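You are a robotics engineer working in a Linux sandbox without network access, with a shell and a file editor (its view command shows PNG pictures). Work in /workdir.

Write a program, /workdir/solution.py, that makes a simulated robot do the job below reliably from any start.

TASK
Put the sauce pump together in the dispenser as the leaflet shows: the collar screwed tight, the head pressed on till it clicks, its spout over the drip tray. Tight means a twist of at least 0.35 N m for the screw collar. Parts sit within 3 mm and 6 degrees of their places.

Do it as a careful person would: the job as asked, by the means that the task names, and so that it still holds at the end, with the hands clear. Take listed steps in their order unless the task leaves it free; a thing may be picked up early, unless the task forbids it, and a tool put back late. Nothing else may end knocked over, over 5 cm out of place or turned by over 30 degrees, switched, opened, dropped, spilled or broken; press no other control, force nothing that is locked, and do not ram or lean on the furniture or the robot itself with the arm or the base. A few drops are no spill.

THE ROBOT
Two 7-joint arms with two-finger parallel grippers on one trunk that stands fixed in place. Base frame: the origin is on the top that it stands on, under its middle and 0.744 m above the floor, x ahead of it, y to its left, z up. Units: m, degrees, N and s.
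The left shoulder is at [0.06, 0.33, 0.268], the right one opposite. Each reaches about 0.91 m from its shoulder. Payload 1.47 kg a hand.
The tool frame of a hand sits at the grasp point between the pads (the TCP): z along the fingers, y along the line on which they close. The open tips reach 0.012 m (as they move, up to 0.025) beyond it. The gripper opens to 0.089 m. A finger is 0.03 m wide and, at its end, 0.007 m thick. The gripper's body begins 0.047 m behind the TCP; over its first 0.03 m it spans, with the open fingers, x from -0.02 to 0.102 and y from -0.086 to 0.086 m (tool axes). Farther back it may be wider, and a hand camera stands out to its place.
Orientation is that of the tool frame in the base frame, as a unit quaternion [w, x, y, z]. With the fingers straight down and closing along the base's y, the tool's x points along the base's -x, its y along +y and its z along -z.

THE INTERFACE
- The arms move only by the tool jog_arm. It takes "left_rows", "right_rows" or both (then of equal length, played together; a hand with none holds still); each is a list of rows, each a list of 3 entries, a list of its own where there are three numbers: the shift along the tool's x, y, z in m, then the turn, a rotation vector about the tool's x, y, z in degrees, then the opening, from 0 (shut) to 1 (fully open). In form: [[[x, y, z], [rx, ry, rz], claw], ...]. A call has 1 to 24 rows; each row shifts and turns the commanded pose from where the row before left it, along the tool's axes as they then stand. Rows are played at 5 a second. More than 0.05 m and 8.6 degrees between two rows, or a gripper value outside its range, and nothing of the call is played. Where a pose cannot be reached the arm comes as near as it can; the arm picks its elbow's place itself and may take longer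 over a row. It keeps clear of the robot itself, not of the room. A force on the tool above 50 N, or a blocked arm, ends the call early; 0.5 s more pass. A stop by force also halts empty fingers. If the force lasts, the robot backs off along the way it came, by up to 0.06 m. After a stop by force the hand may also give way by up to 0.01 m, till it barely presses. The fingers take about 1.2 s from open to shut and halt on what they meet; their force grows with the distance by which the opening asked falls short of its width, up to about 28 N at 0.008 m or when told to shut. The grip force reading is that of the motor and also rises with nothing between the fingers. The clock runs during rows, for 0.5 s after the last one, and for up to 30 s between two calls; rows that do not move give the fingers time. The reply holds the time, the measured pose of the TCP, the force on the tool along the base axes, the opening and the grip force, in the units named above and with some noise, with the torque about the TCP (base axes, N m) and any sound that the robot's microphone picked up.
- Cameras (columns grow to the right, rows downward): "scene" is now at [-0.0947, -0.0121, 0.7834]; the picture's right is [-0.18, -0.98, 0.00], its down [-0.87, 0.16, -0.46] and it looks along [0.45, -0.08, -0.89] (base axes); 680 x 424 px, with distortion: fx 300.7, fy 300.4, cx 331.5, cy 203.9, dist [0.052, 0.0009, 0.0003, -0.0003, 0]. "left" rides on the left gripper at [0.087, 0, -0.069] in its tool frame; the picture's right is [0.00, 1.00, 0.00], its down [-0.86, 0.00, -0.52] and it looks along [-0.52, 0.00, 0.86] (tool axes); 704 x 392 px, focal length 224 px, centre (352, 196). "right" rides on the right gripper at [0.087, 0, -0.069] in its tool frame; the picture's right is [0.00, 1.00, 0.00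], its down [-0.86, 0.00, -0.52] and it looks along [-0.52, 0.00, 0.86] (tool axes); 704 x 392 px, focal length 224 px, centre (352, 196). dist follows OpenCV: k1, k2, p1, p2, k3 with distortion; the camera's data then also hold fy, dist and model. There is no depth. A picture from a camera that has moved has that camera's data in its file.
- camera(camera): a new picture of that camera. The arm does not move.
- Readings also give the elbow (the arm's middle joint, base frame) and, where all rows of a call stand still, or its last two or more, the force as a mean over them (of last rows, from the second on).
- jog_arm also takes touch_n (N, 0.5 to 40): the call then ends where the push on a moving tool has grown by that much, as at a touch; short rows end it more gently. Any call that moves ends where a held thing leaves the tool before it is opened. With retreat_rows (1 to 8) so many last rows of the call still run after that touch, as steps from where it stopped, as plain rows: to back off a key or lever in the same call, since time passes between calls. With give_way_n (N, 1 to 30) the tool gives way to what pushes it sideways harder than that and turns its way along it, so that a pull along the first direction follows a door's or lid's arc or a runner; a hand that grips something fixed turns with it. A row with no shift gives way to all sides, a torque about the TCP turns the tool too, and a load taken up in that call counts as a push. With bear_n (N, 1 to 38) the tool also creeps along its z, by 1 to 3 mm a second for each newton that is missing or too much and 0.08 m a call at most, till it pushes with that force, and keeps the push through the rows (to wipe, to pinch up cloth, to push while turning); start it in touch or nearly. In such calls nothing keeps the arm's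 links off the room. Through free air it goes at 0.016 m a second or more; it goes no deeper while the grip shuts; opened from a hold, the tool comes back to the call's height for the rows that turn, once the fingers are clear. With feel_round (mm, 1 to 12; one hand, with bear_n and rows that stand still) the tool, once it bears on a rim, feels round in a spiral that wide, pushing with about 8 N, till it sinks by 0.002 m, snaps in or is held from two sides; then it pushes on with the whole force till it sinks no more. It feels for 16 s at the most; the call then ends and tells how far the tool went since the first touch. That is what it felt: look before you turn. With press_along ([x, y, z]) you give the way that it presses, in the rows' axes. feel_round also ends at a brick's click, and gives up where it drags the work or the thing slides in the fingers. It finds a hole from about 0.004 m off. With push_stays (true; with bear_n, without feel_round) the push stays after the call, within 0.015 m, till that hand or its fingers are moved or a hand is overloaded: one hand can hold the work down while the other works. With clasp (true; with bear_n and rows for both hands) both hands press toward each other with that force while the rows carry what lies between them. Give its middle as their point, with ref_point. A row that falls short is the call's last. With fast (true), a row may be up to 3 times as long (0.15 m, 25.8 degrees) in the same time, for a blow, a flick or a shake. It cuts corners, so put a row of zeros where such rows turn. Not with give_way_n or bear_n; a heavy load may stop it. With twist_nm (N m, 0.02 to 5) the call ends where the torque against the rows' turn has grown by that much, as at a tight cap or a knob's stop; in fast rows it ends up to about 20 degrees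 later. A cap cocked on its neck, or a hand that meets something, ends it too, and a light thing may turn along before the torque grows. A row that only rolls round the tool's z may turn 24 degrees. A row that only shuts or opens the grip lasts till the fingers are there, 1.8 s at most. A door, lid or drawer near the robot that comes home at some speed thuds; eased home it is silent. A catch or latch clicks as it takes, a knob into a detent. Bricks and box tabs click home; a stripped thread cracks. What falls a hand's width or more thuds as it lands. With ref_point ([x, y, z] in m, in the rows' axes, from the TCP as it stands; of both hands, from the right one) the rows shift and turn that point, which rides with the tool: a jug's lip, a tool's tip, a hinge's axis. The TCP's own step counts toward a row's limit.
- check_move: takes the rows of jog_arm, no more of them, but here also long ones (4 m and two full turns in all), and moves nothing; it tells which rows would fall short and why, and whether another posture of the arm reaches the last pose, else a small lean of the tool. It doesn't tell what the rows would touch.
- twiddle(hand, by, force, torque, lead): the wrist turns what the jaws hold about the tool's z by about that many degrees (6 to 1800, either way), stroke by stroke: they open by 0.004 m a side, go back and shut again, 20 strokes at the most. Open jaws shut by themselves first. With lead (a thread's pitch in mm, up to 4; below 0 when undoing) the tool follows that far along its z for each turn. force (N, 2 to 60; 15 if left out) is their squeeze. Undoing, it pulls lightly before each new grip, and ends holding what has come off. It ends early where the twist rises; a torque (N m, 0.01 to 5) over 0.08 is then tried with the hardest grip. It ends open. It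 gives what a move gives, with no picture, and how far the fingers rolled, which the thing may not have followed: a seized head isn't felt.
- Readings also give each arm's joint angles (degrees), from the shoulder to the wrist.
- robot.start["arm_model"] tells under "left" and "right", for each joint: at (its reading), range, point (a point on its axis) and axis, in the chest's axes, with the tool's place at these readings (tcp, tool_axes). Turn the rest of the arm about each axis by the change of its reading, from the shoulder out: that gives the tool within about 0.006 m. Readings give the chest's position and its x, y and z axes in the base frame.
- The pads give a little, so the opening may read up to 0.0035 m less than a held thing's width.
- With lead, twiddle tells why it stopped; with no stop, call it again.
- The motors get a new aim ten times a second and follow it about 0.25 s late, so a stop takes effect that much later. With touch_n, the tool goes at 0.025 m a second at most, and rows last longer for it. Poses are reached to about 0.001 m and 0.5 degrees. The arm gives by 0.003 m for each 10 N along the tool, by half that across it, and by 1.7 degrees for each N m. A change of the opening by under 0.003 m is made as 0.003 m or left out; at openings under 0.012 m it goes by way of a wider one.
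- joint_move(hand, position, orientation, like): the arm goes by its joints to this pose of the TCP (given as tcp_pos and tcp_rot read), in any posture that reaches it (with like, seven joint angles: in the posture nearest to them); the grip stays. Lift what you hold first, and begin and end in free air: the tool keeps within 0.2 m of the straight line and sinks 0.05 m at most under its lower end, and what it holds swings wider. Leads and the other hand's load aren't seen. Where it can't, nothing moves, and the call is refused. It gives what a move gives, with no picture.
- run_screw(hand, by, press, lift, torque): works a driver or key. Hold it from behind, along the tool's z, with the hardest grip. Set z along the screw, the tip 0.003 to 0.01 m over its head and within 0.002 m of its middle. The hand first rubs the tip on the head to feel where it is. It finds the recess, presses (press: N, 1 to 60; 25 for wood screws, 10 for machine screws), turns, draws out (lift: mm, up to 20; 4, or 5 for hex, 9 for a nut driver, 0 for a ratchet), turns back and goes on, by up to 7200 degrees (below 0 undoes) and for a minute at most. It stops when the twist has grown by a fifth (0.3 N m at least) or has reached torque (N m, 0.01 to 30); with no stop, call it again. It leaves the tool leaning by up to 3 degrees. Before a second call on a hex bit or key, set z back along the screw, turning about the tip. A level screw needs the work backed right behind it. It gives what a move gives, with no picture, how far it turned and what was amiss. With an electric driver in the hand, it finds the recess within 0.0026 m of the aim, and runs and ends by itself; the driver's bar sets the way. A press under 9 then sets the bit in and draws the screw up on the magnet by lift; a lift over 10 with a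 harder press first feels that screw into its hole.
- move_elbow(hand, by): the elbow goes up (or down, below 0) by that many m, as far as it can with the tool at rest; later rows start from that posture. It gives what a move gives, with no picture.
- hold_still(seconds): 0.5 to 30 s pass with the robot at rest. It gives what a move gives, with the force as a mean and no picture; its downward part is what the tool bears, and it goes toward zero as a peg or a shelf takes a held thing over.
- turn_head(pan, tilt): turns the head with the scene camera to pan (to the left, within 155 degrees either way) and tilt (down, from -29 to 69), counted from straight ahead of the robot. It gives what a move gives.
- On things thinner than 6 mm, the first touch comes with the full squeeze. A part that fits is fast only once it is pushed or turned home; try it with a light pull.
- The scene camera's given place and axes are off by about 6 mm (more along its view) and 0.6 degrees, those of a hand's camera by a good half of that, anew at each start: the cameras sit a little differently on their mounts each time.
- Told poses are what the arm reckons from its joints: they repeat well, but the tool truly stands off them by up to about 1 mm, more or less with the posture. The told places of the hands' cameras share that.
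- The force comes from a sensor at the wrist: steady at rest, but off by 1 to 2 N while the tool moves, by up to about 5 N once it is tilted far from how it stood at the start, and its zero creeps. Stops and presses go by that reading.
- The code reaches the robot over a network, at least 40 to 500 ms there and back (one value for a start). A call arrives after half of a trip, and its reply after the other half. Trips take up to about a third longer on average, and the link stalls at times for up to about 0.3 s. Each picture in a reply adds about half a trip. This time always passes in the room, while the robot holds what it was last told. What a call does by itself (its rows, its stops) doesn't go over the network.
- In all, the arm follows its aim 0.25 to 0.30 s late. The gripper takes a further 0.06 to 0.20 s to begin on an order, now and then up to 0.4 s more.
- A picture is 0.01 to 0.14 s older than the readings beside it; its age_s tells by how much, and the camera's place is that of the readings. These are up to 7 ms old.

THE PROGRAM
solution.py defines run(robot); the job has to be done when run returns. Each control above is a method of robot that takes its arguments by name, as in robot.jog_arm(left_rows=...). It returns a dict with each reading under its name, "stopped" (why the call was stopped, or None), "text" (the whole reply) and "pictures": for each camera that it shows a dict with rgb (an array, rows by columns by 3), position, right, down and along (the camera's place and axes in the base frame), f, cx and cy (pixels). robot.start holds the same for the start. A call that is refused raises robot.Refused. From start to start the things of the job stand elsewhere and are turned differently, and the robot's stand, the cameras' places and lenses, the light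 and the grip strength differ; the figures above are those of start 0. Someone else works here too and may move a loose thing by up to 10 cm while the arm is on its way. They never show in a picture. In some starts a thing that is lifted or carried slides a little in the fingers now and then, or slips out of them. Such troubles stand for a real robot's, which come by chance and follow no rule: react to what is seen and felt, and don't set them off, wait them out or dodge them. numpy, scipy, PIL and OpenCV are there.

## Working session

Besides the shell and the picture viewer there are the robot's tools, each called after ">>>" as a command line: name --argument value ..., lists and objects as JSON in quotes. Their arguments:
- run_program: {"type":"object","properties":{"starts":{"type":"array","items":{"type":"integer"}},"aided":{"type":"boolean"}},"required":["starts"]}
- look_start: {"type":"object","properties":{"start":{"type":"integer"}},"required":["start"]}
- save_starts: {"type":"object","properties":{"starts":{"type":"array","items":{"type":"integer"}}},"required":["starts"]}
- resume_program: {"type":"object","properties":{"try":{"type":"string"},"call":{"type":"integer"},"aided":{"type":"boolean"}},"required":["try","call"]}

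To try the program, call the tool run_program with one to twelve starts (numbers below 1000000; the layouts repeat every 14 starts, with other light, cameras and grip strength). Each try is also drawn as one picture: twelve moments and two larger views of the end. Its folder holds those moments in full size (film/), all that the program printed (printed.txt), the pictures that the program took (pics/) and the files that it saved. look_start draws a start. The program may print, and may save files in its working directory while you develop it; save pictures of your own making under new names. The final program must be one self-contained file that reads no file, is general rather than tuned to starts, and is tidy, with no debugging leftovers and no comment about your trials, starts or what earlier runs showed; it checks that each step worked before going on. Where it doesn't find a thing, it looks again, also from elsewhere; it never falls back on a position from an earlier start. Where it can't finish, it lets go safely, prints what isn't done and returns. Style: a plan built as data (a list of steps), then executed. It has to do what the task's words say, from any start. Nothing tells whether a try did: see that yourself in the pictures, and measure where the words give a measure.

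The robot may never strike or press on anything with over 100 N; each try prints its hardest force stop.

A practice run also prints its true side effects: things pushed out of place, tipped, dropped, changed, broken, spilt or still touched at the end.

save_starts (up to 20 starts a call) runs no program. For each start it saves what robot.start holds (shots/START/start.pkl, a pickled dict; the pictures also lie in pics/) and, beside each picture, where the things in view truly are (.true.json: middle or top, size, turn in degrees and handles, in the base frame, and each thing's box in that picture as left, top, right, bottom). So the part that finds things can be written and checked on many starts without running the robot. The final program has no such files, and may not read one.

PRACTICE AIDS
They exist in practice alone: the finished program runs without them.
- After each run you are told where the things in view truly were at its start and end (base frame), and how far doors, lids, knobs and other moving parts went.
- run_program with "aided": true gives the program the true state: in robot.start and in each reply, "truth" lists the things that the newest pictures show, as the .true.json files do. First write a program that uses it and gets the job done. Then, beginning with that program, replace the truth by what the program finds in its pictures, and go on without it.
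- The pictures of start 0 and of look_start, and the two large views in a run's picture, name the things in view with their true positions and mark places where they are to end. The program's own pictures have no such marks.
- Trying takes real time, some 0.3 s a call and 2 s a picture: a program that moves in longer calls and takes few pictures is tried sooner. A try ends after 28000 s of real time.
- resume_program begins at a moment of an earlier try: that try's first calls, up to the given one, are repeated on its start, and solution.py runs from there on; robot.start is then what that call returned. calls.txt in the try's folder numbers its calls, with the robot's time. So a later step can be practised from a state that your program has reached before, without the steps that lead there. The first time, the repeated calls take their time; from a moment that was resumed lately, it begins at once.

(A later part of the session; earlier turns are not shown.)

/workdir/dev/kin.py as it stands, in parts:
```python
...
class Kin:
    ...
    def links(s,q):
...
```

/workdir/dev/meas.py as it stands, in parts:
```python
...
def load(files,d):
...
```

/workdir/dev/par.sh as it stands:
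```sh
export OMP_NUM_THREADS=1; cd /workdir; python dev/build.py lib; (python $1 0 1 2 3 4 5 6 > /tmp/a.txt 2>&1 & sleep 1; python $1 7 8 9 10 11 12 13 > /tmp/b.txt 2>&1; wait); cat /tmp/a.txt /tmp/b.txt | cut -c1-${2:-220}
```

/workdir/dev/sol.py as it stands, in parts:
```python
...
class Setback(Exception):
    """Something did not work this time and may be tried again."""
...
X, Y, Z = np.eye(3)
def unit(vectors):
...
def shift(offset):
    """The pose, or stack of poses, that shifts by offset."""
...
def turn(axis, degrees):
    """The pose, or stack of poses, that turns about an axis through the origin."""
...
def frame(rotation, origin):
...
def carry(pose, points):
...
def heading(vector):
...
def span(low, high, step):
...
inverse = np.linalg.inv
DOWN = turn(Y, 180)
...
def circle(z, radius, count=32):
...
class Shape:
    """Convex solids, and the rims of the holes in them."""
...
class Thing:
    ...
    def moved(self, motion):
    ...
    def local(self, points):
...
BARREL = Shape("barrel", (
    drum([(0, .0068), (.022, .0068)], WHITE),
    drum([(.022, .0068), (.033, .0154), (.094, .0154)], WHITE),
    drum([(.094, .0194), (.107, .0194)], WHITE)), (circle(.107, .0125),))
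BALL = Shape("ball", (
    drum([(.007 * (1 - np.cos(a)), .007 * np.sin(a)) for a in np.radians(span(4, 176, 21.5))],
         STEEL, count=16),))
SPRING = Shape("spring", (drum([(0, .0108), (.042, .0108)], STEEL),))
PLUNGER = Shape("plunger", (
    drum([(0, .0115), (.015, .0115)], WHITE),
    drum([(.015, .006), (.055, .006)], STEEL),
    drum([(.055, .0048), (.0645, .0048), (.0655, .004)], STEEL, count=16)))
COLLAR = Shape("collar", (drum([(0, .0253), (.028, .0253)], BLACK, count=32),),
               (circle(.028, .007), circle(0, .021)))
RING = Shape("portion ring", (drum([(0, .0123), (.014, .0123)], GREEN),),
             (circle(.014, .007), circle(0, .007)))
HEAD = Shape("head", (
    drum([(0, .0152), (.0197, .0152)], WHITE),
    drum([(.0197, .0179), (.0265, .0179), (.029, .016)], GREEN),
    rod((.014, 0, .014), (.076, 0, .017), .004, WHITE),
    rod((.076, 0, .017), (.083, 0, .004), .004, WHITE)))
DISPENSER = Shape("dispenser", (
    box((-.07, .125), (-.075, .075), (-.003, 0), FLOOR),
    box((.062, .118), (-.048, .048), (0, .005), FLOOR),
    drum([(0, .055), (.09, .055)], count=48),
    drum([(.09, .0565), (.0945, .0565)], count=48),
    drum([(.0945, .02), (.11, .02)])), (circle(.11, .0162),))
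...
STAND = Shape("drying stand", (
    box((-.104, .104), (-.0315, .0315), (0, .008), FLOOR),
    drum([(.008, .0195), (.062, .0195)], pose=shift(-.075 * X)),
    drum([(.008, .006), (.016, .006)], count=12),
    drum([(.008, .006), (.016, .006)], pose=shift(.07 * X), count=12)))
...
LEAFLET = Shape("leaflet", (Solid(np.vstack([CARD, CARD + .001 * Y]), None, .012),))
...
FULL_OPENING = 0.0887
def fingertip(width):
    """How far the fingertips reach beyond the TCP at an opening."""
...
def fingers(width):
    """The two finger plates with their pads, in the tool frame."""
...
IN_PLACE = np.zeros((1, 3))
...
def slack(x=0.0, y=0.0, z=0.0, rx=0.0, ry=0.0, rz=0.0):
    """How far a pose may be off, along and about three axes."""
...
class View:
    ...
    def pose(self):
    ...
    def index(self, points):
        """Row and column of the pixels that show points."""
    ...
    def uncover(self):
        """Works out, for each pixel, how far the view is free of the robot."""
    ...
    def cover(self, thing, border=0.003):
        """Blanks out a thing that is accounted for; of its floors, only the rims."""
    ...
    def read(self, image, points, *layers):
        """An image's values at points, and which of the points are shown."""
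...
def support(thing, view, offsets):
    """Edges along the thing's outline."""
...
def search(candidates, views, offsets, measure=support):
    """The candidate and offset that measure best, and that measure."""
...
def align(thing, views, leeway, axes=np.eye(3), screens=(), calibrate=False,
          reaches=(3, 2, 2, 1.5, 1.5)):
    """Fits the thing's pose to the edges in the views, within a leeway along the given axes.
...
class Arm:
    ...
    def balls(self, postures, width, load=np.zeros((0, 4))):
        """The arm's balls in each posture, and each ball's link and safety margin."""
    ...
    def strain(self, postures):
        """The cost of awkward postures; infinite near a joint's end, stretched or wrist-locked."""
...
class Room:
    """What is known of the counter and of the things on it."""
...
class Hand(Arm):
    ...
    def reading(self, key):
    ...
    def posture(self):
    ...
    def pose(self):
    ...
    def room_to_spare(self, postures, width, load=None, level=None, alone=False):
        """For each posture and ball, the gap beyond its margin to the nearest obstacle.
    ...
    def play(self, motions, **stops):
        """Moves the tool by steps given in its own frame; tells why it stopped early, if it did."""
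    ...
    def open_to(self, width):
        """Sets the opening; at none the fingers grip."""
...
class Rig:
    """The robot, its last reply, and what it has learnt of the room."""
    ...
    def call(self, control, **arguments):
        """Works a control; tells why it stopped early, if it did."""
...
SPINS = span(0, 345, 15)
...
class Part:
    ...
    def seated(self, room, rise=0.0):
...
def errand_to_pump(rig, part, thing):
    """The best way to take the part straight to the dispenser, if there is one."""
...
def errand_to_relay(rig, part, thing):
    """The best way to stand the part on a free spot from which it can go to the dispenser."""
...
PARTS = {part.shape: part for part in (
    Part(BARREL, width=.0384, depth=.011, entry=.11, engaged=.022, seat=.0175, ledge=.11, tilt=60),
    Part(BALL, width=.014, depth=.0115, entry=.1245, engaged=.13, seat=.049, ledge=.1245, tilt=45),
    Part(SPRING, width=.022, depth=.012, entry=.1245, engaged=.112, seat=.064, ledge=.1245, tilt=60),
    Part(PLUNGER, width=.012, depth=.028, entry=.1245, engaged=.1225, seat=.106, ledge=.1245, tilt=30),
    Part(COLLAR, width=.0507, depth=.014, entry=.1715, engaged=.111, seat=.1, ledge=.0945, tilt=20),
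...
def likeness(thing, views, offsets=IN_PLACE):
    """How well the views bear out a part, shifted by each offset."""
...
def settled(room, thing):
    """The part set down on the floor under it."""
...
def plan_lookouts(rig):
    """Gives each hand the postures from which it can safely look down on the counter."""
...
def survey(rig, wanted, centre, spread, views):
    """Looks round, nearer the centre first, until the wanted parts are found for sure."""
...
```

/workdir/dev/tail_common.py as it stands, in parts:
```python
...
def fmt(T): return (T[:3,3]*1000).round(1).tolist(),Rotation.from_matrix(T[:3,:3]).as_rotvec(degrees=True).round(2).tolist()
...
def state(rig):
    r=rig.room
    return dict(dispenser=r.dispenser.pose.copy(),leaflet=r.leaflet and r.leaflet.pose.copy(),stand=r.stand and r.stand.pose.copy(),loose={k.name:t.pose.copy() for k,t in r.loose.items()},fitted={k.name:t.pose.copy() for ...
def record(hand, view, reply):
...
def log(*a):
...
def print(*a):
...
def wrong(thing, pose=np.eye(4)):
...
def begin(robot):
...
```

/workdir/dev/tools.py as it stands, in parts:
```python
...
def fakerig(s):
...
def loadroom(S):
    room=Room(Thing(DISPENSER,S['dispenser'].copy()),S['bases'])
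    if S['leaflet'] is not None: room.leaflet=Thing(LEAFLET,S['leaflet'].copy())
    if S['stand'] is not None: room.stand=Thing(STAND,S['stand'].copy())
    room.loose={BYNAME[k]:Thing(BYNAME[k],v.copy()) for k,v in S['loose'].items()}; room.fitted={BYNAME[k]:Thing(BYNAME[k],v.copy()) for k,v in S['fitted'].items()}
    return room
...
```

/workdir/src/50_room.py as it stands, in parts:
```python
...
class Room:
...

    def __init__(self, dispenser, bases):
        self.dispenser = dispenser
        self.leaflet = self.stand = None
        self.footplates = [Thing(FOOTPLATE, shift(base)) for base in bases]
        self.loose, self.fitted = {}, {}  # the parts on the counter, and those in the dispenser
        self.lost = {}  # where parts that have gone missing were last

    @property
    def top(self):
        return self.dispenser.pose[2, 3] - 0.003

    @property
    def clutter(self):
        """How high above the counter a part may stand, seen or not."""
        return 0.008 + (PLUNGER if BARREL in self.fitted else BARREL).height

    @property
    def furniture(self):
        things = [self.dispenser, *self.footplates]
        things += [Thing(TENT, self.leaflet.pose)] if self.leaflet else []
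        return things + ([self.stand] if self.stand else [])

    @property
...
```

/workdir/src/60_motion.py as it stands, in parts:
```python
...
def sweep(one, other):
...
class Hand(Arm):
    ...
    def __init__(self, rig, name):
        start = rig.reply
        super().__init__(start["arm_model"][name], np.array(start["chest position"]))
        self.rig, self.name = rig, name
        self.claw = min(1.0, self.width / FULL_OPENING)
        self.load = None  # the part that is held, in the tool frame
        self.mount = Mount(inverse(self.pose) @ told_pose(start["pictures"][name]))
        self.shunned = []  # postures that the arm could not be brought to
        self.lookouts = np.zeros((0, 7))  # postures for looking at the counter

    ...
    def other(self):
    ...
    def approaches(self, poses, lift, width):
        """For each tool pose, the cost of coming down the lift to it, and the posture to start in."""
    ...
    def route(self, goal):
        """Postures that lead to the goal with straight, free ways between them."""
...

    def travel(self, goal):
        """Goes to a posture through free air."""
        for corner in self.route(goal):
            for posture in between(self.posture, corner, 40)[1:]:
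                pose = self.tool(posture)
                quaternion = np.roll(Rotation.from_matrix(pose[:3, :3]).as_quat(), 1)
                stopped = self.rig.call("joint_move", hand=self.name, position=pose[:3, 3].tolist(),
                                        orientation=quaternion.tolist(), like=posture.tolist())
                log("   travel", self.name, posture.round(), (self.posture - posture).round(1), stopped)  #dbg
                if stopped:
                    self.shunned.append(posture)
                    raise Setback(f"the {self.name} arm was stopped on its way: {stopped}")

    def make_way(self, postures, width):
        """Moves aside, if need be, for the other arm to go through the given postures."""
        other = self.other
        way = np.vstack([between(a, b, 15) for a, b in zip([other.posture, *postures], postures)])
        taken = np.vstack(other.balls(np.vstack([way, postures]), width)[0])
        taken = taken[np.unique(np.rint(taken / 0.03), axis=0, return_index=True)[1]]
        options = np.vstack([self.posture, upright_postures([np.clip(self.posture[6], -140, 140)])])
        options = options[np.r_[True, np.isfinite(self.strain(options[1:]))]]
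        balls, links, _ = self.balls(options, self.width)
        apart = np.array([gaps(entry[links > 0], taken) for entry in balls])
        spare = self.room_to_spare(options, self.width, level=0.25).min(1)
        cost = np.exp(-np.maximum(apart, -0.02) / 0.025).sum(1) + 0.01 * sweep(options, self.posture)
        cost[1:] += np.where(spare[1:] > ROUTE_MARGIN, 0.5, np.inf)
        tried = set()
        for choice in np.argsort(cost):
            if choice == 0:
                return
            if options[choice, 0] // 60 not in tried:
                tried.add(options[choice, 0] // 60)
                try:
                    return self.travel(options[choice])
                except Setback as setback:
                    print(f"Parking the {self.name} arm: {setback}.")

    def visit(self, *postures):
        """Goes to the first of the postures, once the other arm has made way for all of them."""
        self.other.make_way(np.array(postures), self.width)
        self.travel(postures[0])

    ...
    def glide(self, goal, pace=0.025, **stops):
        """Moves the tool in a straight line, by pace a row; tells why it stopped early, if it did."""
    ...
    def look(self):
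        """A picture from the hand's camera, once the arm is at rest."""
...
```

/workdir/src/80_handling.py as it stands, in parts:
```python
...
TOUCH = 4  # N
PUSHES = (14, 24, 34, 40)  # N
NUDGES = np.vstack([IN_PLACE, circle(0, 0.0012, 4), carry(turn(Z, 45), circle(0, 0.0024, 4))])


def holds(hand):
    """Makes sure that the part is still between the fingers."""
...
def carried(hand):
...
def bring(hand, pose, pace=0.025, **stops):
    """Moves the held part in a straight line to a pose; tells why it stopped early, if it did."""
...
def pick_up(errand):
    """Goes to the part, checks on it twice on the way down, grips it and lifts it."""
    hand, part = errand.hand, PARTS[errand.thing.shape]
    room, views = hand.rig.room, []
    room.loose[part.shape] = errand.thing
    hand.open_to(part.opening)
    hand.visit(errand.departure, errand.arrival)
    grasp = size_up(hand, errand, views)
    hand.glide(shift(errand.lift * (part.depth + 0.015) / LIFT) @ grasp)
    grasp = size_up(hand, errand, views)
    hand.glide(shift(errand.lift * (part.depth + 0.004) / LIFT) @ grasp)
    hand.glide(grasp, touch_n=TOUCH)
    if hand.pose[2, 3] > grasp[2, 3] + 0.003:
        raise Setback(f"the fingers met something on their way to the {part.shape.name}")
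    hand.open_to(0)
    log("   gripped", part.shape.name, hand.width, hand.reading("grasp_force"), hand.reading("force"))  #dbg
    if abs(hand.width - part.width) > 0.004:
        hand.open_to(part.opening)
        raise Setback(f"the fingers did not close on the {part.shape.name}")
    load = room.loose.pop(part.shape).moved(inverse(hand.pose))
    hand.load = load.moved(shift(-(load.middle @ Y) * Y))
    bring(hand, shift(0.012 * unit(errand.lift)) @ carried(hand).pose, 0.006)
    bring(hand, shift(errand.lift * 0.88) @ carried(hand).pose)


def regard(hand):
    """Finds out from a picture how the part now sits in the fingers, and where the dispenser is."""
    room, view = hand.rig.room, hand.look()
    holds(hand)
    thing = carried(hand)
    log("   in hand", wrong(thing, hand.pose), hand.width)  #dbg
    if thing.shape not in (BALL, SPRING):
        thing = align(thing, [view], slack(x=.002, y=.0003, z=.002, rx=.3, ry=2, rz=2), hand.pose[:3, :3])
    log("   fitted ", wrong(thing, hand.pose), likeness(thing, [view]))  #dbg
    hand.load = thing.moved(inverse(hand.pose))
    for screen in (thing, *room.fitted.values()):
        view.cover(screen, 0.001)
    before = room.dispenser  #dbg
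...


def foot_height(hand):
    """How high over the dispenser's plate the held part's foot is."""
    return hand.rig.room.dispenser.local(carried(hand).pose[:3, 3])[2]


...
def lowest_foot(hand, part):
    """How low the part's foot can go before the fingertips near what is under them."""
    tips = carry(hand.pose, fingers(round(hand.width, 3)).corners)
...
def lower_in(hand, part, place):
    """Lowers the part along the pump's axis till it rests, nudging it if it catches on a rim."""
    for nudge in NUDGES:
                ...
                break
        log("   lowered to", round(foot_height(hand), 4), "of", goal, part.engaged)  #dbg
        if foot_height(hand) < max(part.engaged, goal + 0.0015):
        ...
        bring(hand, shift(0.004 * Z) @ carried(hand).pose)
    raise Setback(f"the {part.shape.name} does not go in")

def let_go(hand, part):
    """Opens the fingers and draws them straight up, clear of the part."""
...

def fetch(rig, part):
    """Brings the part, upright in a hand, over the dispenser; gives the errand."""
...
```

View /workdir/v/a.png

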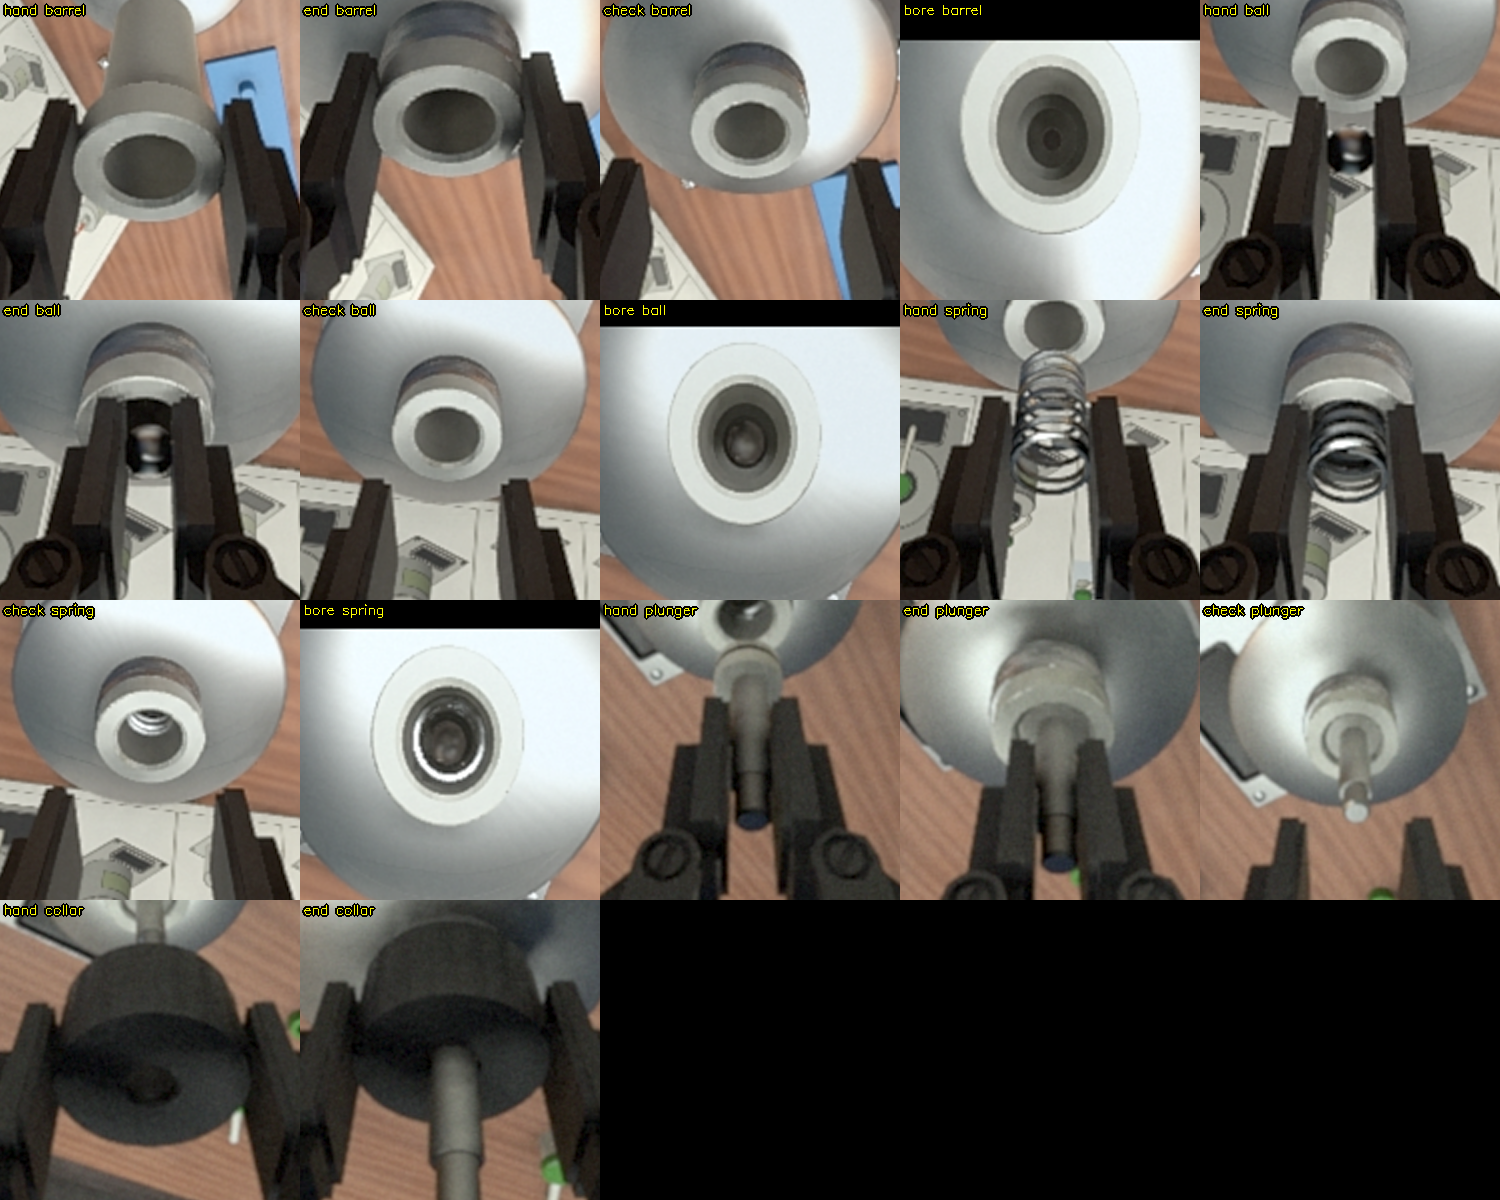

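```bash
cd /workdir && cat >> dev/tail_common.py <<'EOF'
def resumed(robot,d,f='end.pkl',load=None):
    s=int(d.split('start')[-1]); import os
    D=pickle.load(open(f'/workdir/{d}/start.pkl' if os.path.exists(f'/workdir/{d}/start.pkl') else f'/workdir/shots/{s}/start.pkl','rb'))
    class R: pass
    r=R(); r.start=D; rig=Rig(r); rig.robot=robot; rig.call('hold_still',seconds=0.5)
    S=pickle.load(open(f'/workdir/{d}/{f}','rb')); V=S; S=S.get('state',S); B={s.name:s for s in PARTS}
    room=rig.room=Room(Thing(DISPENSER,S['dispenser']),S['bases']); room.leaflet=Thing(LEAFLET,S['leaflet']); room.stand=Thing(STAND,S['stand'])
    room.loose={B[k]:Thing(B[k],v) for k,v in S['loose'].items()}; room.fitted={B[k]:Thing(B[k],v) for k,v in S['fitted'].items()}
    for h in rig.hands:
        h.mount.pose=S['mounts'][h.name]; h.claw=min(1,h.width/FULL_OPENING)
        if V.get('load') and V['hand']==h.name: h.load=Thing(B[V['load'][0]],V['load'][1]); h.claw=0
    plan_lookouts(rig)
    return rig
EOF
cat > dev/tail_b.py <<'EOF'
def run(robot):
    rig=resumed(robot,'runs/017_start4','v033.pkl'); room=rig.room
    h=[h for h in rig.hands if h.load][0]; part=PARTS[COLLAR]
    def rep(t,st=None):
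        r=robot.camera(camera='scene'); c=[x for x in r.get('truth',[]) if x['name']=='screw collar']
        log(t,'z',round(room.dispenser.local(h.pose[:3,3])[2],4),'F',h.reading('force'),'T',h.reading('ft_torque'),'q7',h.posture[6],'w',h.width,st,rig.reply.get('heard'),c and (np.round(room.dispenser.local(np.array(c[0]['centre'])),4),c[0]['tilt'],c[0]['yaw']))
    rep('start')
    h.open_to(part.width+.008); rep('open')
    for k in range(7):
        back=h.posture[6]
        n=int(round((-130-back)/20*np.sign(h.axes[6]@h.stretched[:3,2])))
        h.play([turn(Z,20*np.sign(n))]*abs(n)); rep('back')
        h.open_to(0); rep('grip')
        st=h.play([shift(.003*12/360*Z)@turn(Z,12)]*20,twist_nm=.3); rep('turn',st)
        if st: break
        h.open_to(part.width+.008)
    log(rig.reply['text'])
    for k in range(14):
        st=h.play([turn(Z,1.5)]*2); rep('more',st)
    h.open_to(part.opening); rep('open')
EOF
python dev/build.py b; tail -3 runs/017_start4/calls.txt
```

```text
181 262.2 s jog_arm
182 263.2 s jog_arm
183 263.5 s camera
```

>>> resume_program --try "017_start4" --call 183 --aided true

```text
start 4: the program ran to its end; ended at 339 s after 61 calls; force stops 0; side effects: none; picture: runs/018_start4/film.png
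truly, at the start (base frame, m): pump barrel middle [0.281, -0.149, 0.046], turned 128.0 degrees; valve ball middle [0.396, 0.025, -0.001], turned 69.0 degrees; pump spring middle [0.419, -0.243, 0.013], turned -110.0 degrees; pump plunger middle [0.668, -0.075, 0.025], turned -165.0 degrees; portion ring middle [0.692, -0.199, -0.001], turned -39.0 degrees; screw collar middle [0.553, -0.333, 0.006], turned -47.0 degrees; pump head middle [0.684, -0.321, 0.007], turned 21.0 degrees; sauce pump leaflet middle [0.437, 0.159, 0.125], turned -5.0 degrees; drying stand middle [0.248, -0.063, 0.023], turned -11.0 degrees
truly, at the end (base frame, m): valve ball middle [0.495, -0.073, 0.051], turned -3.0 degrees; pump spring middle [0.495, -0.075, 0.08], turned -101.0 degrees; pump plunger middle [0.495, -0.074, 0.134], turned -167.0 degrees; portion ring middle [0.692, -0.199, -0.001], turned -39.0 degrees; screw collar middle [0.496, -0.074, 0.109], turned 140.0 degrees; pump head middle [0.684, -0.321, 0.007], turned 21.0 degrees; sauce pump leaflet middle [0.437, 0.159, 0.125], turned -5.0 degrees; drying stand middle [0.248, -0.063, 0.023], turned -11.0 degrees
```

```bash
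cd /workdir && cat runs/018_start4/log.txt | cut -c1-330
```

```text
start z 0.143 F [0.2 0.  0.5] T [ 0.02 -0.02  0.01] q7 -76.8 w 0.0506 None None (array([0.0004, 0.0006, 0.1222]), 0, -28.0)
open z 0.1429 F [-0.3 -0.1  0.5] T [ 0.01 -0.03  0.01] q7 -76.4 w 0.0589 None None (array([0.0004, 0.0006, 0.1222]), 0, -28.0)
back z 0.1429 F [-0.2  0.   0.1] T [ 0.   -0.03  0.01] q7 -135.6 w 0.0589 None None (array([0.0004, 0.0006, 0.1222]), 0, -28.0)
grip z 0.1434 F [-1.3 -2.6  1.2] T [0.   0.   0.04] q7 -135.3 w 0.0509 None None (array([0.0004, 0.0006, 0.1222]), 0, -27.0)
turn z 0.1409 F [ 0.7 -3.1  0.4] T [0.25 0.07 0.06] q7 99.5 w 0.0506 None None (array([0.0004, 0.0006, 0.1202]), 0, 93.0)
back z 0.1408 F [-0.4  0.2  0.3] T [-0.03 -0.05  0.01] q7 -116.1 w 0.0589 None None (array([0.0004, 0.0006, 0.1202]), 0, 93.0)
grip z 0.141 F [-1.7 -2.3  1.2] T [ 0.   -0.04  0.02] q7 -115.8 w 0.0518 None None (array([0.0004, 0.0006, 0.1202]), 0, 93.0)
turn z 0.1389 F [ 2.6 -1.6  0.5] T [-0.14  0.12  0.  ] q7 118.6 w 0.0518 None None (array([0.0004, 0.0006, 0.1182]), 0, -147.0)
back z 0.1388 F [-0.5 -0.1  0.5] T [ 0.02 -0.05  0.01] q7 -116.0 w 0.0589 None None (array([0.0004, 0.0006, 0.1182]), 0, -147.0)
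grip z 0.1389 F [-1.8 -2.2  1.5] T [-0.01 -0.06  0.04] q7 -115.7 w 0.0518 None None (array([0.0004, 0.0006, 0.1182]), 0, -147.0)
turn z 0.1368 F [ 1.2 -2.4  1.1] T [-0.13  0.57  0.07] q7 118.2 w 0.0518 None None (array([0.0004, 0.0006, 0.1162]), 0, -27.0)
back z 0.1366 F [-0.5  0.4  0.3] T [-0.06 -0.05  0.01] q7 -115.0 w 0.0589 None None (array([0.0004, 0.0006, 0.1162]), 0, -27.0)
grip z 0.1367 F [-2.  -2.2  1.4] T [ 0.   -0.06  0.05] q7 -114.9 w 0.0518 None None (array([0.0004, 0.0006, 0.1162]), 0, -27.0)
turn z 0.1353 F [-1.2  1.6  0.9] T [-0.12  0.03 -0.08] q7 71.2 w 0.0506 stopped in row 18 (right hand): the torque grew by the amount asked; the commanded pose is now the measured one None (array([0.0004, 0.0006, 0.1142]), 0, 151.0)
time: 314.1
left_tcp_pos: [0.4364, 0.1931, 0.4541]
left_tcp_rot: [0.001, 0.82, -0.572, -0.001]
left_force: [-0.2, 0.2, -0.1]
left_ft_torque: [-0.03, -0.03, 0.0]
left_gripper_width: 0.0365
left_grasp_force: 0.0
left_joint angles: [20.2, -10.0, -0.2, 90.1, 0.0, 100.0, -49.8]
left_elbow: [0.0611, 0.3299, 0.566]
right_tcp_pos: [0.4945, -0.0725, 0.1301]
right_tcp_rot: [0.003, 0.934, -0.358, 0.009]
right_force: [-1.2, 1.6, 0.9]
right_ft_torque: [-0.12, 0.03, -0.08]
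right_gripper_width: 0.0506
right_grasp_force: 21.6
right_joint angles: [42.3, 13.4, -11.8, 117.6, 2.3, 49.0, 71.2]
right_elbow: [0.1539, -0.2589, 0.541]
right joints allow a turn about the tool's z of: [110.0, -250.0]
chest position: [0.0001, 0.0, 0.268]
chest axes: [[1.0, 0.0, 0.0], [0.0, 1.0, 0.0], [0.0, 0.0, 1.0]]
head pan, tilt: [-11.9, 53.8]
stopped in row 18 (right hand): the torque grew by the amount asked; the commanded pose is now the measured one
more z 0.1353 F [-3.   1.3  1.3] T [ 0.08 -0.04  0.29] q7 73.0 w 0.0506 None None (array([0.0004, 0.0006, 0.1142]), 0, 149.0)
more z 0.1353 F [-1.4  2.   0.6] T [ 0.24 -0.11  0.55] q7 75.7 w 0.0506 None None (array([0.0004, 0.0006, 0.1142]), 0, 147.0)
more z 0.135 F [-1.1  2.8  0.7] T [ 0.32 -0.4   0.71] q7 78.0 w 0.0506 None None (array([0.0004, 0.0006, 0.1142]), 0, 145.0)
more z 0.1348 F [-3.6  0.7  0.5] T [ 0.39 -0.56  0.82] q7 80.4 w 0.0506 None None (array([0.0004, 0.0006, 0.1142]), 0, 144.0)
more z 0.1345 F [-0.4  3.3  0.6] T [ 0.11 -0.53  1.04] q7 83.2 w 0.0506 None None (array([0.0004, 0.0006, 0.1142]), 0, 142.0)
more z 0.1344 F [-1.1  2.7  0.5] T [-0.06  0.08  1.29] q7 86.1 w 0.0509 None None (array([0.0004, 0.0006, 0.1142]), 0, 141.0)
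more z 0.1345 F [0.3 1.2 0.9] T [-0.1   0.05  1.27] q7 88.9 w 0.0512 None None (array([0.0004, 0.0006, 0.1142]), 0, 141.0)
more z 0.1345 F [-0.4  1.3  0.8] T [0.02 0.04 1.23] q7 91.7 w 0.0515 None None (array([0.0004, 0.0006, 0.1142]), 0, 141.0)
more z 0.1345 F [-0.3  0.3  0.6] T [ 0.   -0.05  1.2 ] q7 94.7 w 0.0518 None None (array([0.0004, 0.0006, 0.1142]), 0, 140.0)
more z 0.1346 F [1.2 1.  0.7] T [-0.21  0.53  0.95] q7 97.9 w 0.0518 None None (array([0.0004, 0.0006, 0.1142]), 0, 140.0)
more z 0.1346 F [1.  2.9 0.6] T [-0.04  0.05  1.03] q7 101.0 w 0.0518 None None (array([0.0004, 0.0006, 0.1142]), 0, 140.0)
more z 0.1348 F [0.4 0.5 0.7] T [ 0.   -0.08  0.95] q7 104.2 w 0.0515 None None (array([0.0004, 0.0006, 0.1142]), 0, 140.0)
more z 0.1349 F [-0.5  0.5  0.6] T [-0.1   0.06  0.81] q7 107.3 w 0.0512 None None (array([0.0004, 0.0006, 0.1142]), 0, 140.0)
more z 0.1348 F [0.4 0.8 0.9] T [-0.07  0.17  0.64] q7 110.5 w 0.0509 None None (array([0.0004, 0.0006, 0.1142]), 0, 140.0)
open z 0.1356 F [-0.3  0.2  0.6] T [-0.02 -0.04  0.02] q7 111.5 w 0.0653 None None (array([0.0004, 0.0006, 0.1142]), 0, 140.0)
```

```bash
cd /workdir
python - <<'EOF'
import re
def sub(f,a,b,n=1):
    t=open(f).read(); assert t.count(a)>=1,(f,a); open(f,'w').write(t.replace(a,b,n))
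sub('src/50_room.py','''        self.loose, self.fitted = {}, {}  # the parts on the counter, and those in the dispenser
''','''        self.loose = {}  # the parts on the counter
        self.fitted = {}  # the poses, in the dispenser's frame, of the parts that are in it
''')
sub('src/50_room.py','''    @property
    def things(self):
        return [*self.furniture, *self.fitted.values(), *self.loose.values()]
''','''    @property
    def pump(self):
        return [Thing(shape, self.dispenser.pose @ pose) for shape, pose in self.fitted.items()]

    @property
    def things(self):
        return [*self.furniture, *self.pump, *self.loose.values()]
''')
sub('src/60_motion.py','''        self.load = None  # the part that is held, in the tool frame
''','''        self.load = None  # the part that is held, in the tool frame
        self.errand = None  # the errand on which it was taken
        self.perch = self.pose[:3, 3]  # where the hand last was in free air
''')
sub('src/60_motion.py','''    def travel(self, goal):
        """Goes to a posture through free air."""
        for corner in self.route(goal):''','''    def back_off(self):
        """Goes back up to where the hand last was in free air."""
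        way = self.perch - self.pose[:3, 3]
        if way[2] > 0.008:
            self.glide(shift(way if np.linalg.norm(way[:2]) > 0.015 else way * Z) @ self.pose)

    def travel(self, goal):
        """Goes to a posture through free air."""
        self.back_off()
        for corner in self.route(goal):''')
sub('src/60_motion.py','''                log("   travel", self.name''','''                self.perch = self.pose[:3, 3]
                log("   travel", self.name''')
sub('src/60_motion.py','''        other = self.other
        way = np''','''        other = self.other
        self.back_off()
        way = np''')
sub('src/60_motion.py','''        self.other.make_way(np.array(postures), self.width)
''','''        self.back_off()
        self.other.make_way(np.array(postures), self.width)
''')
t=open('src/80_handling.py').read()
i=t.index('def regard(hand):'); j=t.index('def fetch(rig, part):')
t=t[:i]+'''def let_go(hand):
    """Opens the fingers and draws them back up, clear of the part."""
    hand.open_to(PARTS[hand.load.shape].opening)
    hand.back_off()


def set_down(hand, place):
    """Puts the held part on the counter at the place below it."""
    room = hand.rig.room
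    bring(hand, shift(0.012 * Z) @ place)
    bring(hand, shift(-0.01 * Z) @ place, 0.003, touch_n=TOUCH)
    room.loose[hand.load.shape] = settled(room, carried(hand))
    let_go(hand)


def fetch(rig, part):
    """Brings the part, upright, over the dispenser; gives the hand that holds it."""
    room = rig.room
    for _ in range(3):
        if part.shape not in room.loose:
            survey(rig, {part.shape}, room.lost.get(part.shape, room.dispenser.middle), 0.1, [])
        thing = room.loose[part.shape]
        direct = errand_to_pump(rig, part, thing)
        errand = direct or errand_to_relay(rig, part, thing)
        if errand is None:
            raise Setback(f"no hand can take the {part.shape.name} where it lies")
        log("errand", part.shape.name, errand.hand.name, bool(direct), round(errand.cost, 1), errand.departure.round(), errand.arrival.round())  #dbg
        TAG[0] = "pick " + part.shape.name  #dbg
        pick_up(errand)
        errand.hand.travel(errand.arrival)
        holds(errand.hand)
        if direct:
            return errand.hand
        set_down(errand.hand, errand.place)
    raise Setback(f"the {part.shape.name} cannot be brought to the dispenser")
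'''
t=t.replace('''PUSHES = (14, 24, 34, 40)  # N
NUDGES = np.vstack([IN_PLACE, circle(0, 0.0012, 4), carry(turn(Z, 45), circle(0, 0.0024, 4))])
''','')
t=t.replace('''    hand.load = load.moved(shift(-(load.middle @ Y) * Y))
''','''    hand.load, hand.errand = load.moved(shift(-(load.middle @ Y) * Y)), errand
    TAG[0] = "grip " + part.shape.name; hand.look()  #dbg
''')
open('src/80_handling.py','w').write(t)
EOF
cat > src/85_pump.py <<'EOF'
# ---------------------------------------------------------------- working at the pump

NUDGES = np.vstack([IN_PLACE, circle(0, 0.0012, 4), carry(turn(Z, 45), circle(0, 0.0024, 4))])
PUSH_STEP, HARDEST_PUSH = 0.0015, 40  # m, N
PITCH, THREAD = 0.003, 0.008  # the collar's way in one turn, and in all
SNUG, TIGHT = 0.3, 0.55  # N m
HOVER = 0.05
SHOWING = {BARREL: Shape("barrel", BARREL.solids[2:], BARREL.rims),
           PLUNGER: Shape("plunger", PLUNGER.solids[1:])}


def over_pump(room, height, spins=SPINS, aside=0.0):
    """Tool poses that point down at a height over the dispenser's plate."""
    return room.dispenser.pose @ shift(height * Z) @ DOWN @ turn(Z, spins) @ shift(-aside * X)


def take_stance(rig, poses, lift, width):
    """Brings the hand that is best placed to the top of the lift over one of the poses."""
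    options = []
    for hand in rig.hands:
        costs, postures = hand.approaches(poses, lift * Z, width)
        costs += 0.02 * sweep(postures, hand.posture)
        options.append((costs.min(), hand, postures[costs.argmin()]))
    cost, hand, posture = min(options, key=lambda option: option[0])
    if not np.isfinite(cost):
        raise Setback("no hand can get over the pump")
    hand.back_off()
    hand.open_to(width)
    hand.visit(posture)
    return hand


def sight_dispenser(room, view, *screens):
    """Fits the dispenser to a close view, so that it stands right for the hand in this posture."""
    for screen in (*screens, *room.pump):
        view.cover(screen, 0.001)
    before = room.dispenser  #dbg
    room.dispenser = align(room.dispenser, [view], slack(.002, .002, .001, rz=0.3))
    log("   dispenser", ((room.dispenser.middle - before.middle) * 1000).round(1), support(room.dispenser, [view]))  #dbg
    view.uncover()


def regard(hand):
    """Finds out from a picture how the part now sits in the fingers, and where the dispenser is."""
    TAG[0] = "hand " + hand.load.shape.name  #dbg
    view = hand.look()
    holds(hand)
    thing = carried(hand)
    log("   in hand", wrong(thing, hand.pose), hand.width)  #dbg
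    sight_dispenser(hand.rig.room, view, thing)


def foot_height(hand):
    """How high over the dispenser's plate the held part's foot is."""
    return hand.rig.room.dispenser.local(carried(hand).pose[:3, 3])[2]


def on_axis(room, pose, height):
    """The pose, moved onto the pump's axis at a height."""
    return frame(pose[:3, :3], carry(room.dispenser.pose, height * Z[None])[0])


def lowest_foot(hand, part):
    """How low the part's foot can go before the fingertips near what is under them."""
    tips = carry(hand.pose, fingers(round(hand.width, 3)).corners)
    room_below = hand.rig.room.dispenser.local(tips)[:, 2].min() - part.ledge - 0.002
    return foot_height(hand) - room_below


def sink(hand, place, goal):
    """Lowers the held part till its foot is at the goal or rests; yields where it scrapes."""
    room, zero, aside = hand.rig.room, hand.reading("force"), np.zeros(3)
    for _ in range(10):
        height = max(goal, foot_height(hand) - 0.04)
        stopped = bring(hand, shift(aside + (height - place[2, 3] + room.dispenser.pose[2, 3]) * Z) @ place,
                        touch_n=TOUCH)
        force = hand.reading("force") - zero
        if foot_height(hand) < goal + 0.0015:
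            return
        if stopped:
            if np.linalg.norm(force[:2]) < 1.5:
                return
            aside += 0.0007 * unit(force * (1, 1, 0))
            bring(hand, shift(aside + (foot_height(hand) - place[2, 3] + room.dispenser.pose[2, 3]) * Z) @ place)


def lower_in(hand, part):
    """Lowers the part along the pump's axis till it rests, nudging it if it catches on a rim."""
    for nudge in NUDGES:
        above = shift(nudge) @ on_axis(hand.rig.room, hand.errand.place, part.entry + 0.004)
        bring(hand, above, 0.015)
        goal = max(lowest_foot(hand, part), part.seat - 0.002)
        sink(hand, above, goal)
        log("   lowered to", round(foot_height(hand), 4), "of", goal, part.engaged)  #dbg
        if foot_height(hand) < max(part.engaged, goal + 0.0015):
            return
        bring(hand, shift(0.004 * Z) @ carried(hand).pose)
    raise Setback(f"the {part.shape.name} does not go in")


def push_down(hand, way):
    """Pushes straight down in small steps till it clicks or has come that way; then eases off."""
    start, zero, down = hand.pose[2, 3], hand.reading("force")[2], -hand.pose[2, :3]
    hand.rig.sounds.clear()
    asked = gone = 0.0
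    while asked < way + 0.03:
        stopped = hand.play([shift(PUSH_STEP * down)])
        asked, before, gone = asked + PUSH_STEP, gone, start - hand.pose[2, 3]
        force = hand.reading("force")[2] - zero
        log("   push", round(asked, 4), round(gone, 4), "of", round(way, 4), hand.reading("force"), hand.rig.sounds, stopped)  #dbg
        if stopped:
            return
        home = gone > way + 0.001 or (gone > way - 0.002 and gone - before < 0.3 * PUSH_STEP)
        if home or hand.rig.sounds or force > HARDEST_PUSH:
            break
    hand.play([shift((gone - asked) / 2 * down)] * 2)


def rise_on_pump(room, part, views):
    """The part as the views show it on the pump's axis, and its likeness."""
    shape = SHOWING.get(part.shape, part.shape)
    yaws = span(0, 358, 2) if shape is HEAD else [0]
    things = [Thing(shape, part.seated(room).pose @ turn(Z, yaw)) for yaw in yaws]
    return search(things, views, span(-0.004, 0.02, 0.0005)[:, None] * Z, likeness)


def inspect(rig, part):
    """Looks at the pump; gives the pose in which the part sits in the dispenser, if it is there."""
    room = rig.room
    TAG[0] = "check " + part.shape.name  #dbg
    if part.shape in (BALL, SPRING):
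        poses = over_pump(room, 0.175, aside=0.087)
    else:
        poses = over_pump(room, part.seat + part.shape.height + HOVER + 0.01)
    hand = take_stance(rig, poses, 0.01, 0.06)
    view = hand.look()
    sight_dispenser(room, view)
    thing, score = rise_on_pump(room, part, [view])
    log("   inspect", part.shape.name, round(score, 2), fmt(inverse(part.seated(room).pose) @ thing.pose), wrong(part.seated(room)))  #dbg
    return inverse(room.dispenser.pose) @ thing.pose


def put_in(rig, part):
    """Fetches the part and lowers it into or onto the pump."""
    hand = fetch(rig, part)
    regard(hand)
    lower_in(hand, part)
    if part.shape in (PLUNGER, HEAD):
        push_down(hand, foot_height(hand) - part.seat)
    rig.room.fitted[part.shape] = shift((part.seat + THREAD * (part.shape is COLLAR)) * Z)
    let_go(hand)


def longest_stroke(hand, poses, width):
    """The postures above the longest run of the poses through which the wrist alone can roll."""
    costs, postures = hand.approaches(poses, HOVER * Z, width)
    usable = np.isfinite(costs) & (abs(postures[:, 6]) < 112)
    best = run = []
    for k in 2 * list(range(len(poses))):
        joined = run and usable[k] and sweep(postures[k], run[-1]) < 8
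        run = run + [postures[k]] if joined else [postures[k]] * int(usable[k])
        best = max(best, run, key=len)
    return best


def twist_on(hand):
    """Turns the gripped collar on in small steps; tells whether it has become tight."""
    for _ in range(12):
        hand.play([turn(Z, 1.5)])
        log("   twist", hand.reading("ft_torque"))  #dbg
        if hand.reading("ft_torque")[2] > TIGHT:
            return True
    return False


def tighten(rig, part):
    """Screws the collar down, stroke by stroke, till it takes the twist that is asked."""
    room = rig.room
    height = room.fitted[COLLAR][2, 3] + COLLAR.height - part.depth + fingertip(part.width)
    poses = over_pump(room, height - THREAD)
    strokes = [(longest_stroke(hand, poses, part.opening), hand) for hand in rig.hands]
    postures, hand = max(strokes, key=lambda entry: min(len(entry[0]), 9)
                         - (0.02 * sweep(entry[0][0], entry[1].posture) if entry[0] else 99))
    rows = len(postures) - 1
    log("   stroke", hand.name, rows)  #dbg
    if rows < 2:
        raise Setback("no hand has room to turn the collar")
    hand.open_to(part.opening)
    hand.visit(*postures)
    TAG[0] = "screw collar"  #dbg
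    sight_dispenser(room, hand.look())
    upright = turn(Z, heading(hand.pose[:3, 0]) + 180) @ DOWN
    hand.glide(on_axis(room, upright, height + part.depth + 0.004))
    if hand.glide(on_axis(room, upright, height), touch_n=TOUCH):
        raise Setback("the fingers met something on their way round the collar")
    for _ in range(int(1.5 * THREAD / PITCH * 24 / rows) + 2):
        hand.open_to(0)
        start = hand.pose
        stopped = hand.play([shift(PITCH / 24 * Z) @ turn(Z, 15)] * rows, twist_nm=SNUG)
        log("   turned", room.dispenser.local(hand.pose[:3, 3]), hand.posture.round(), hand.reading("force"), hand.reading("ft_torque"), stopped)  #dbg
        tight = stopped and twist_on(hand)
        hand.open_to(part.opening)
        if tight:
            room.fitted[COLLAR] = shift(part.seat * Z)
            return hand.back_off()
        rolled = (heading(start[:3, 0]) - heading(hand.pose[:3, 0]) + 30) % 360 - 30
        hand.play([turn(Z, -rolled / rows)] * rows)
    raise Setback("the collar does not get tight")
EOF
cat > dev/tail_a.py <<'EOF'
def run(robot):
    pickle.dump({**robot.start,'pictures':{k:{a:b for a,b in p.items() if a!='rgb'} for k,p in robot.start['pictures'].items()}},open('start.pkl','wb'))
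    rig=begin(robot); room=rig.room
    for sh,act in ((BARREL,put_in),(BALL,put_in),(SPRING,put_in),(PLUNGER,put_in),(COLLAR,put_in),(COLLAR,tighten),(RING,put_in),(HEAD,put_in)):
        part=PARTS[sh]
        for attempt in range(3):
            try:
                if sh is BALL and not attempt: inspect(rig,part); 
                act(rig,part); inspect(rig,part)
                break
            except Setback as x:
                print('SETBACK',x)
                for h in rig.hands:
                    if h.load: return
                    h.back_off()
        else: return
    pickle.dump(state(rig),open('end.pkl','wb'))
EOF
sed -i 's/fitted={k.name:t.pose.copy() for k,t in r.fitted.items()}/fitted={k.name:t.copy() for k,t in r.fitted.items()}/; s/room.fitted={B\[k\]:Thing(B\[k\],v) for k,v in S\[.fitted.\].items()}/room.fitted={B[k]:v for k,v in S["fitted"].items()}/' dev/tail_common.py
sed -i "s/room.fitted={BYNAME\[k\]:Thing(BYNAME\[k\],v.copy()) for k,v in S\['fitted'\].items()}/room.fitted={BYNAME[k]:v.copy() for k,v in S['fitted'].items()}/" dev/tools.py
cat > dev/t20.py <<'EOF'
from tools import *
for s in map(int,sys.argv[1:]):
    rig=fakerig(s); room=rig.room
    for sh in (BARREL,BALL,SPRING,PLUNGER): room.loose.pop(sh,None); room.fitted[sh]=shift(PARTS[sh].seat*Z)
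    part=PARTS[COLLAR]; room.loose.pop(COLLAR,None); room.fitted[COLLAR]=shift(.108*Z)
    poses=over_pump(room,.128-part.depth+fingertip(part.width))
    out=[len(longest_stroke(h,poses,part.opening)) for h in rig.hands]
    o2=[]
    for poses,w in ((over_pump(room,.175,aside=.087),.06),(over_pump(room,.185),.06),(over_pump(room,.25),.06),(over_pump(room,.189+fingertip(0)),0)):
        o2.append([int(np.isfinite(h.approaches(poses,.01*Z,w)[0]).sum()) for h in rig.hands])
    print(s,out,o2)
EOF
bash dev/par.sh dev/t20.py; python dev/build.py a
```

```text
0 [15, 15] [[24, 21], [23, 24], [21, 24], [22, 24]]
1 [15, 15] [[24, 23], [24, 24], [24, 24], [24, 24]]
2 [15, 15] [[19, 23], [23, 24], [22, 24], [23, 24]]
3 [15, 15] [[18, 21], [23, 24], [23, 24], [23, 24]]
4 [15, 15] [[22, 24], [24, 23], [24, 22], [24, 23]]
5 [14, 15] [[24, 17], [24, 24], [22, 23], [22, 24]]
6 [14, 15] [[22, 24], [24, 24], [24, 23], [24, 24]]
7 [15, 14] [[23, 24], [23, 24], [23, 24], [23, 24]]
8 [15, 15] [[15, 24], [24, 24], [23, 24], [24, 24]]
9 [15, 15] [[20, 24], [24, 22], [24, 22], [24, 22]]
10 [15, 15] [[24, 23], [22, 24], [22, 24], [22, 24]]
11 [14, 15] [[24, 23], [24, 24], [24, 24], [24, 24]]
12 [0, 0] [[13, 9], [0, 0], [5, 21], [2, 18]]
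13 [15, 15] [[24, 24], [22, 24], [21, 24], [21, 24]]
```

```bash
cd /workdir && cat > dev/t21.py <<'EOF'
from tools import *
rig=fakerig(12); room=rig.room
print(fmt(room.dispenser.pose),[h.base for h in rig.hands], fmt(room.leaflet.pose))
for sh in (BARREL,BALL,SPRING,PLUNGER): room.loose.pop(sh,None); room.fitted[sh]=shift(PARTS[sh].seat*Z)
part=PARTS[COLLAR]; room.loose.pop(COLLAR,None); room.fitted[COLLAR]=shift(.108*Z)
poses=over_pump(room,.128-part.depth+fingertip(part.width))
for h in rig.hands:
    P,w=h.postures(poses)
    print(h.name,len(P),h.limits.tolist())
    if len(P):
        sp=h.room_to_spare(P,part.opening,alone=True); _,links,_=h.balls(P[:1],part.opening); links=links[links>0]
        for k in range(len(P)):
            if w[k]%6==0: print(w[k],P[k].round(),(sp[k].min()*1000).round(1),links[sp[k].argmin()],sp[k].argmin(),h.strain(P[k]).round(2))
EOF
python dev/t21.py; ls shots/12/pics
```

```text
([197.0, -268.9, -2.5], [0.0, 0.0, 177.7]) [array([0.0599, 0.33  , 0.    ]), array([ 0.0599, -0.33  ,  0.    ])] ([393.0, -275.0, -5.5], [-0.0, -0.0, -92.0])
left 107 [[-175.0, 175.0], [-116.0, 118.0], [-175.0, 175.0], [-3.0, 181.0], [-175.0, 175.0], [-95.0, 178.0], [-175.0, 175.0]]
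0 [77. 33. -0. 87.  0. 60. 75.] -1.6 6 53 0.02
0 [100.  37. -30.  87.  20.  62.  63.] -1.6 6 53 0.18
0 [ 54.  37.  30.  87. -20.  62.  86.] -1.6 6 53 0.18
0 [118.  50. -60.  85.  44.  71.  50.] -13.2 4 31 0.78
0 [ 36.  50.  60.  85. -44.  71.  99.] -1.6 6 53 0.76
6 [ 77.  33.   0.  87.   0.  60. -15.] -5.8 7 56 0.02
6 [100.  37. -30.  87.  20.  62. -27.] -5.8 7 56 0.18
6 [ 54.  37.  30.  87. -20.  62.  -4.] -5.8 7 56 0.18
6 [118.  50. -60.  85.  44.  71. -40.] -13.2 4 31 0.78
6 [ 36.  50.  60.  85. -44.  71.   9.] -5.8 7 56 0.76
12 [  77.   33.    0.   87.    0.   60. -105.] -8.0 7 70 0.02
12 [ 100.   37.  -30.   87.   20.   62. -117.] -8.0 7 70 0.2
12 [ 54.  37.  30.  87. -20.  62. -94.] -8.0 7 70 0.18
12 [ 118.   50.  -60.   85.   44.   71. -130.] -13.2 4 31 0.82
12 [ 36.  50.  60.  85. -44.  71. -81.] -8.0 7 70 0.76
18 [100.  37. -30.  87.  20.  62. 153.] -5.8 7 57 0.69
18 [118.  50. -60.  85.  44.  71. 140.] -13.2 4 31 0.93
right 0 [[-175.0, 175.0], [-116.0, 118.0], [-175.0, 175.0], [-3.0, 181.0], [-175.0, 175.0], [-95.0, 178.0], [-175.0, 175.0]]
000_left.json
000_left.png
000_left.true.json
000_right.json
000_right.png
000_right.true.json
000_scene.json
000_scene.png
000_scene.true.json
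```

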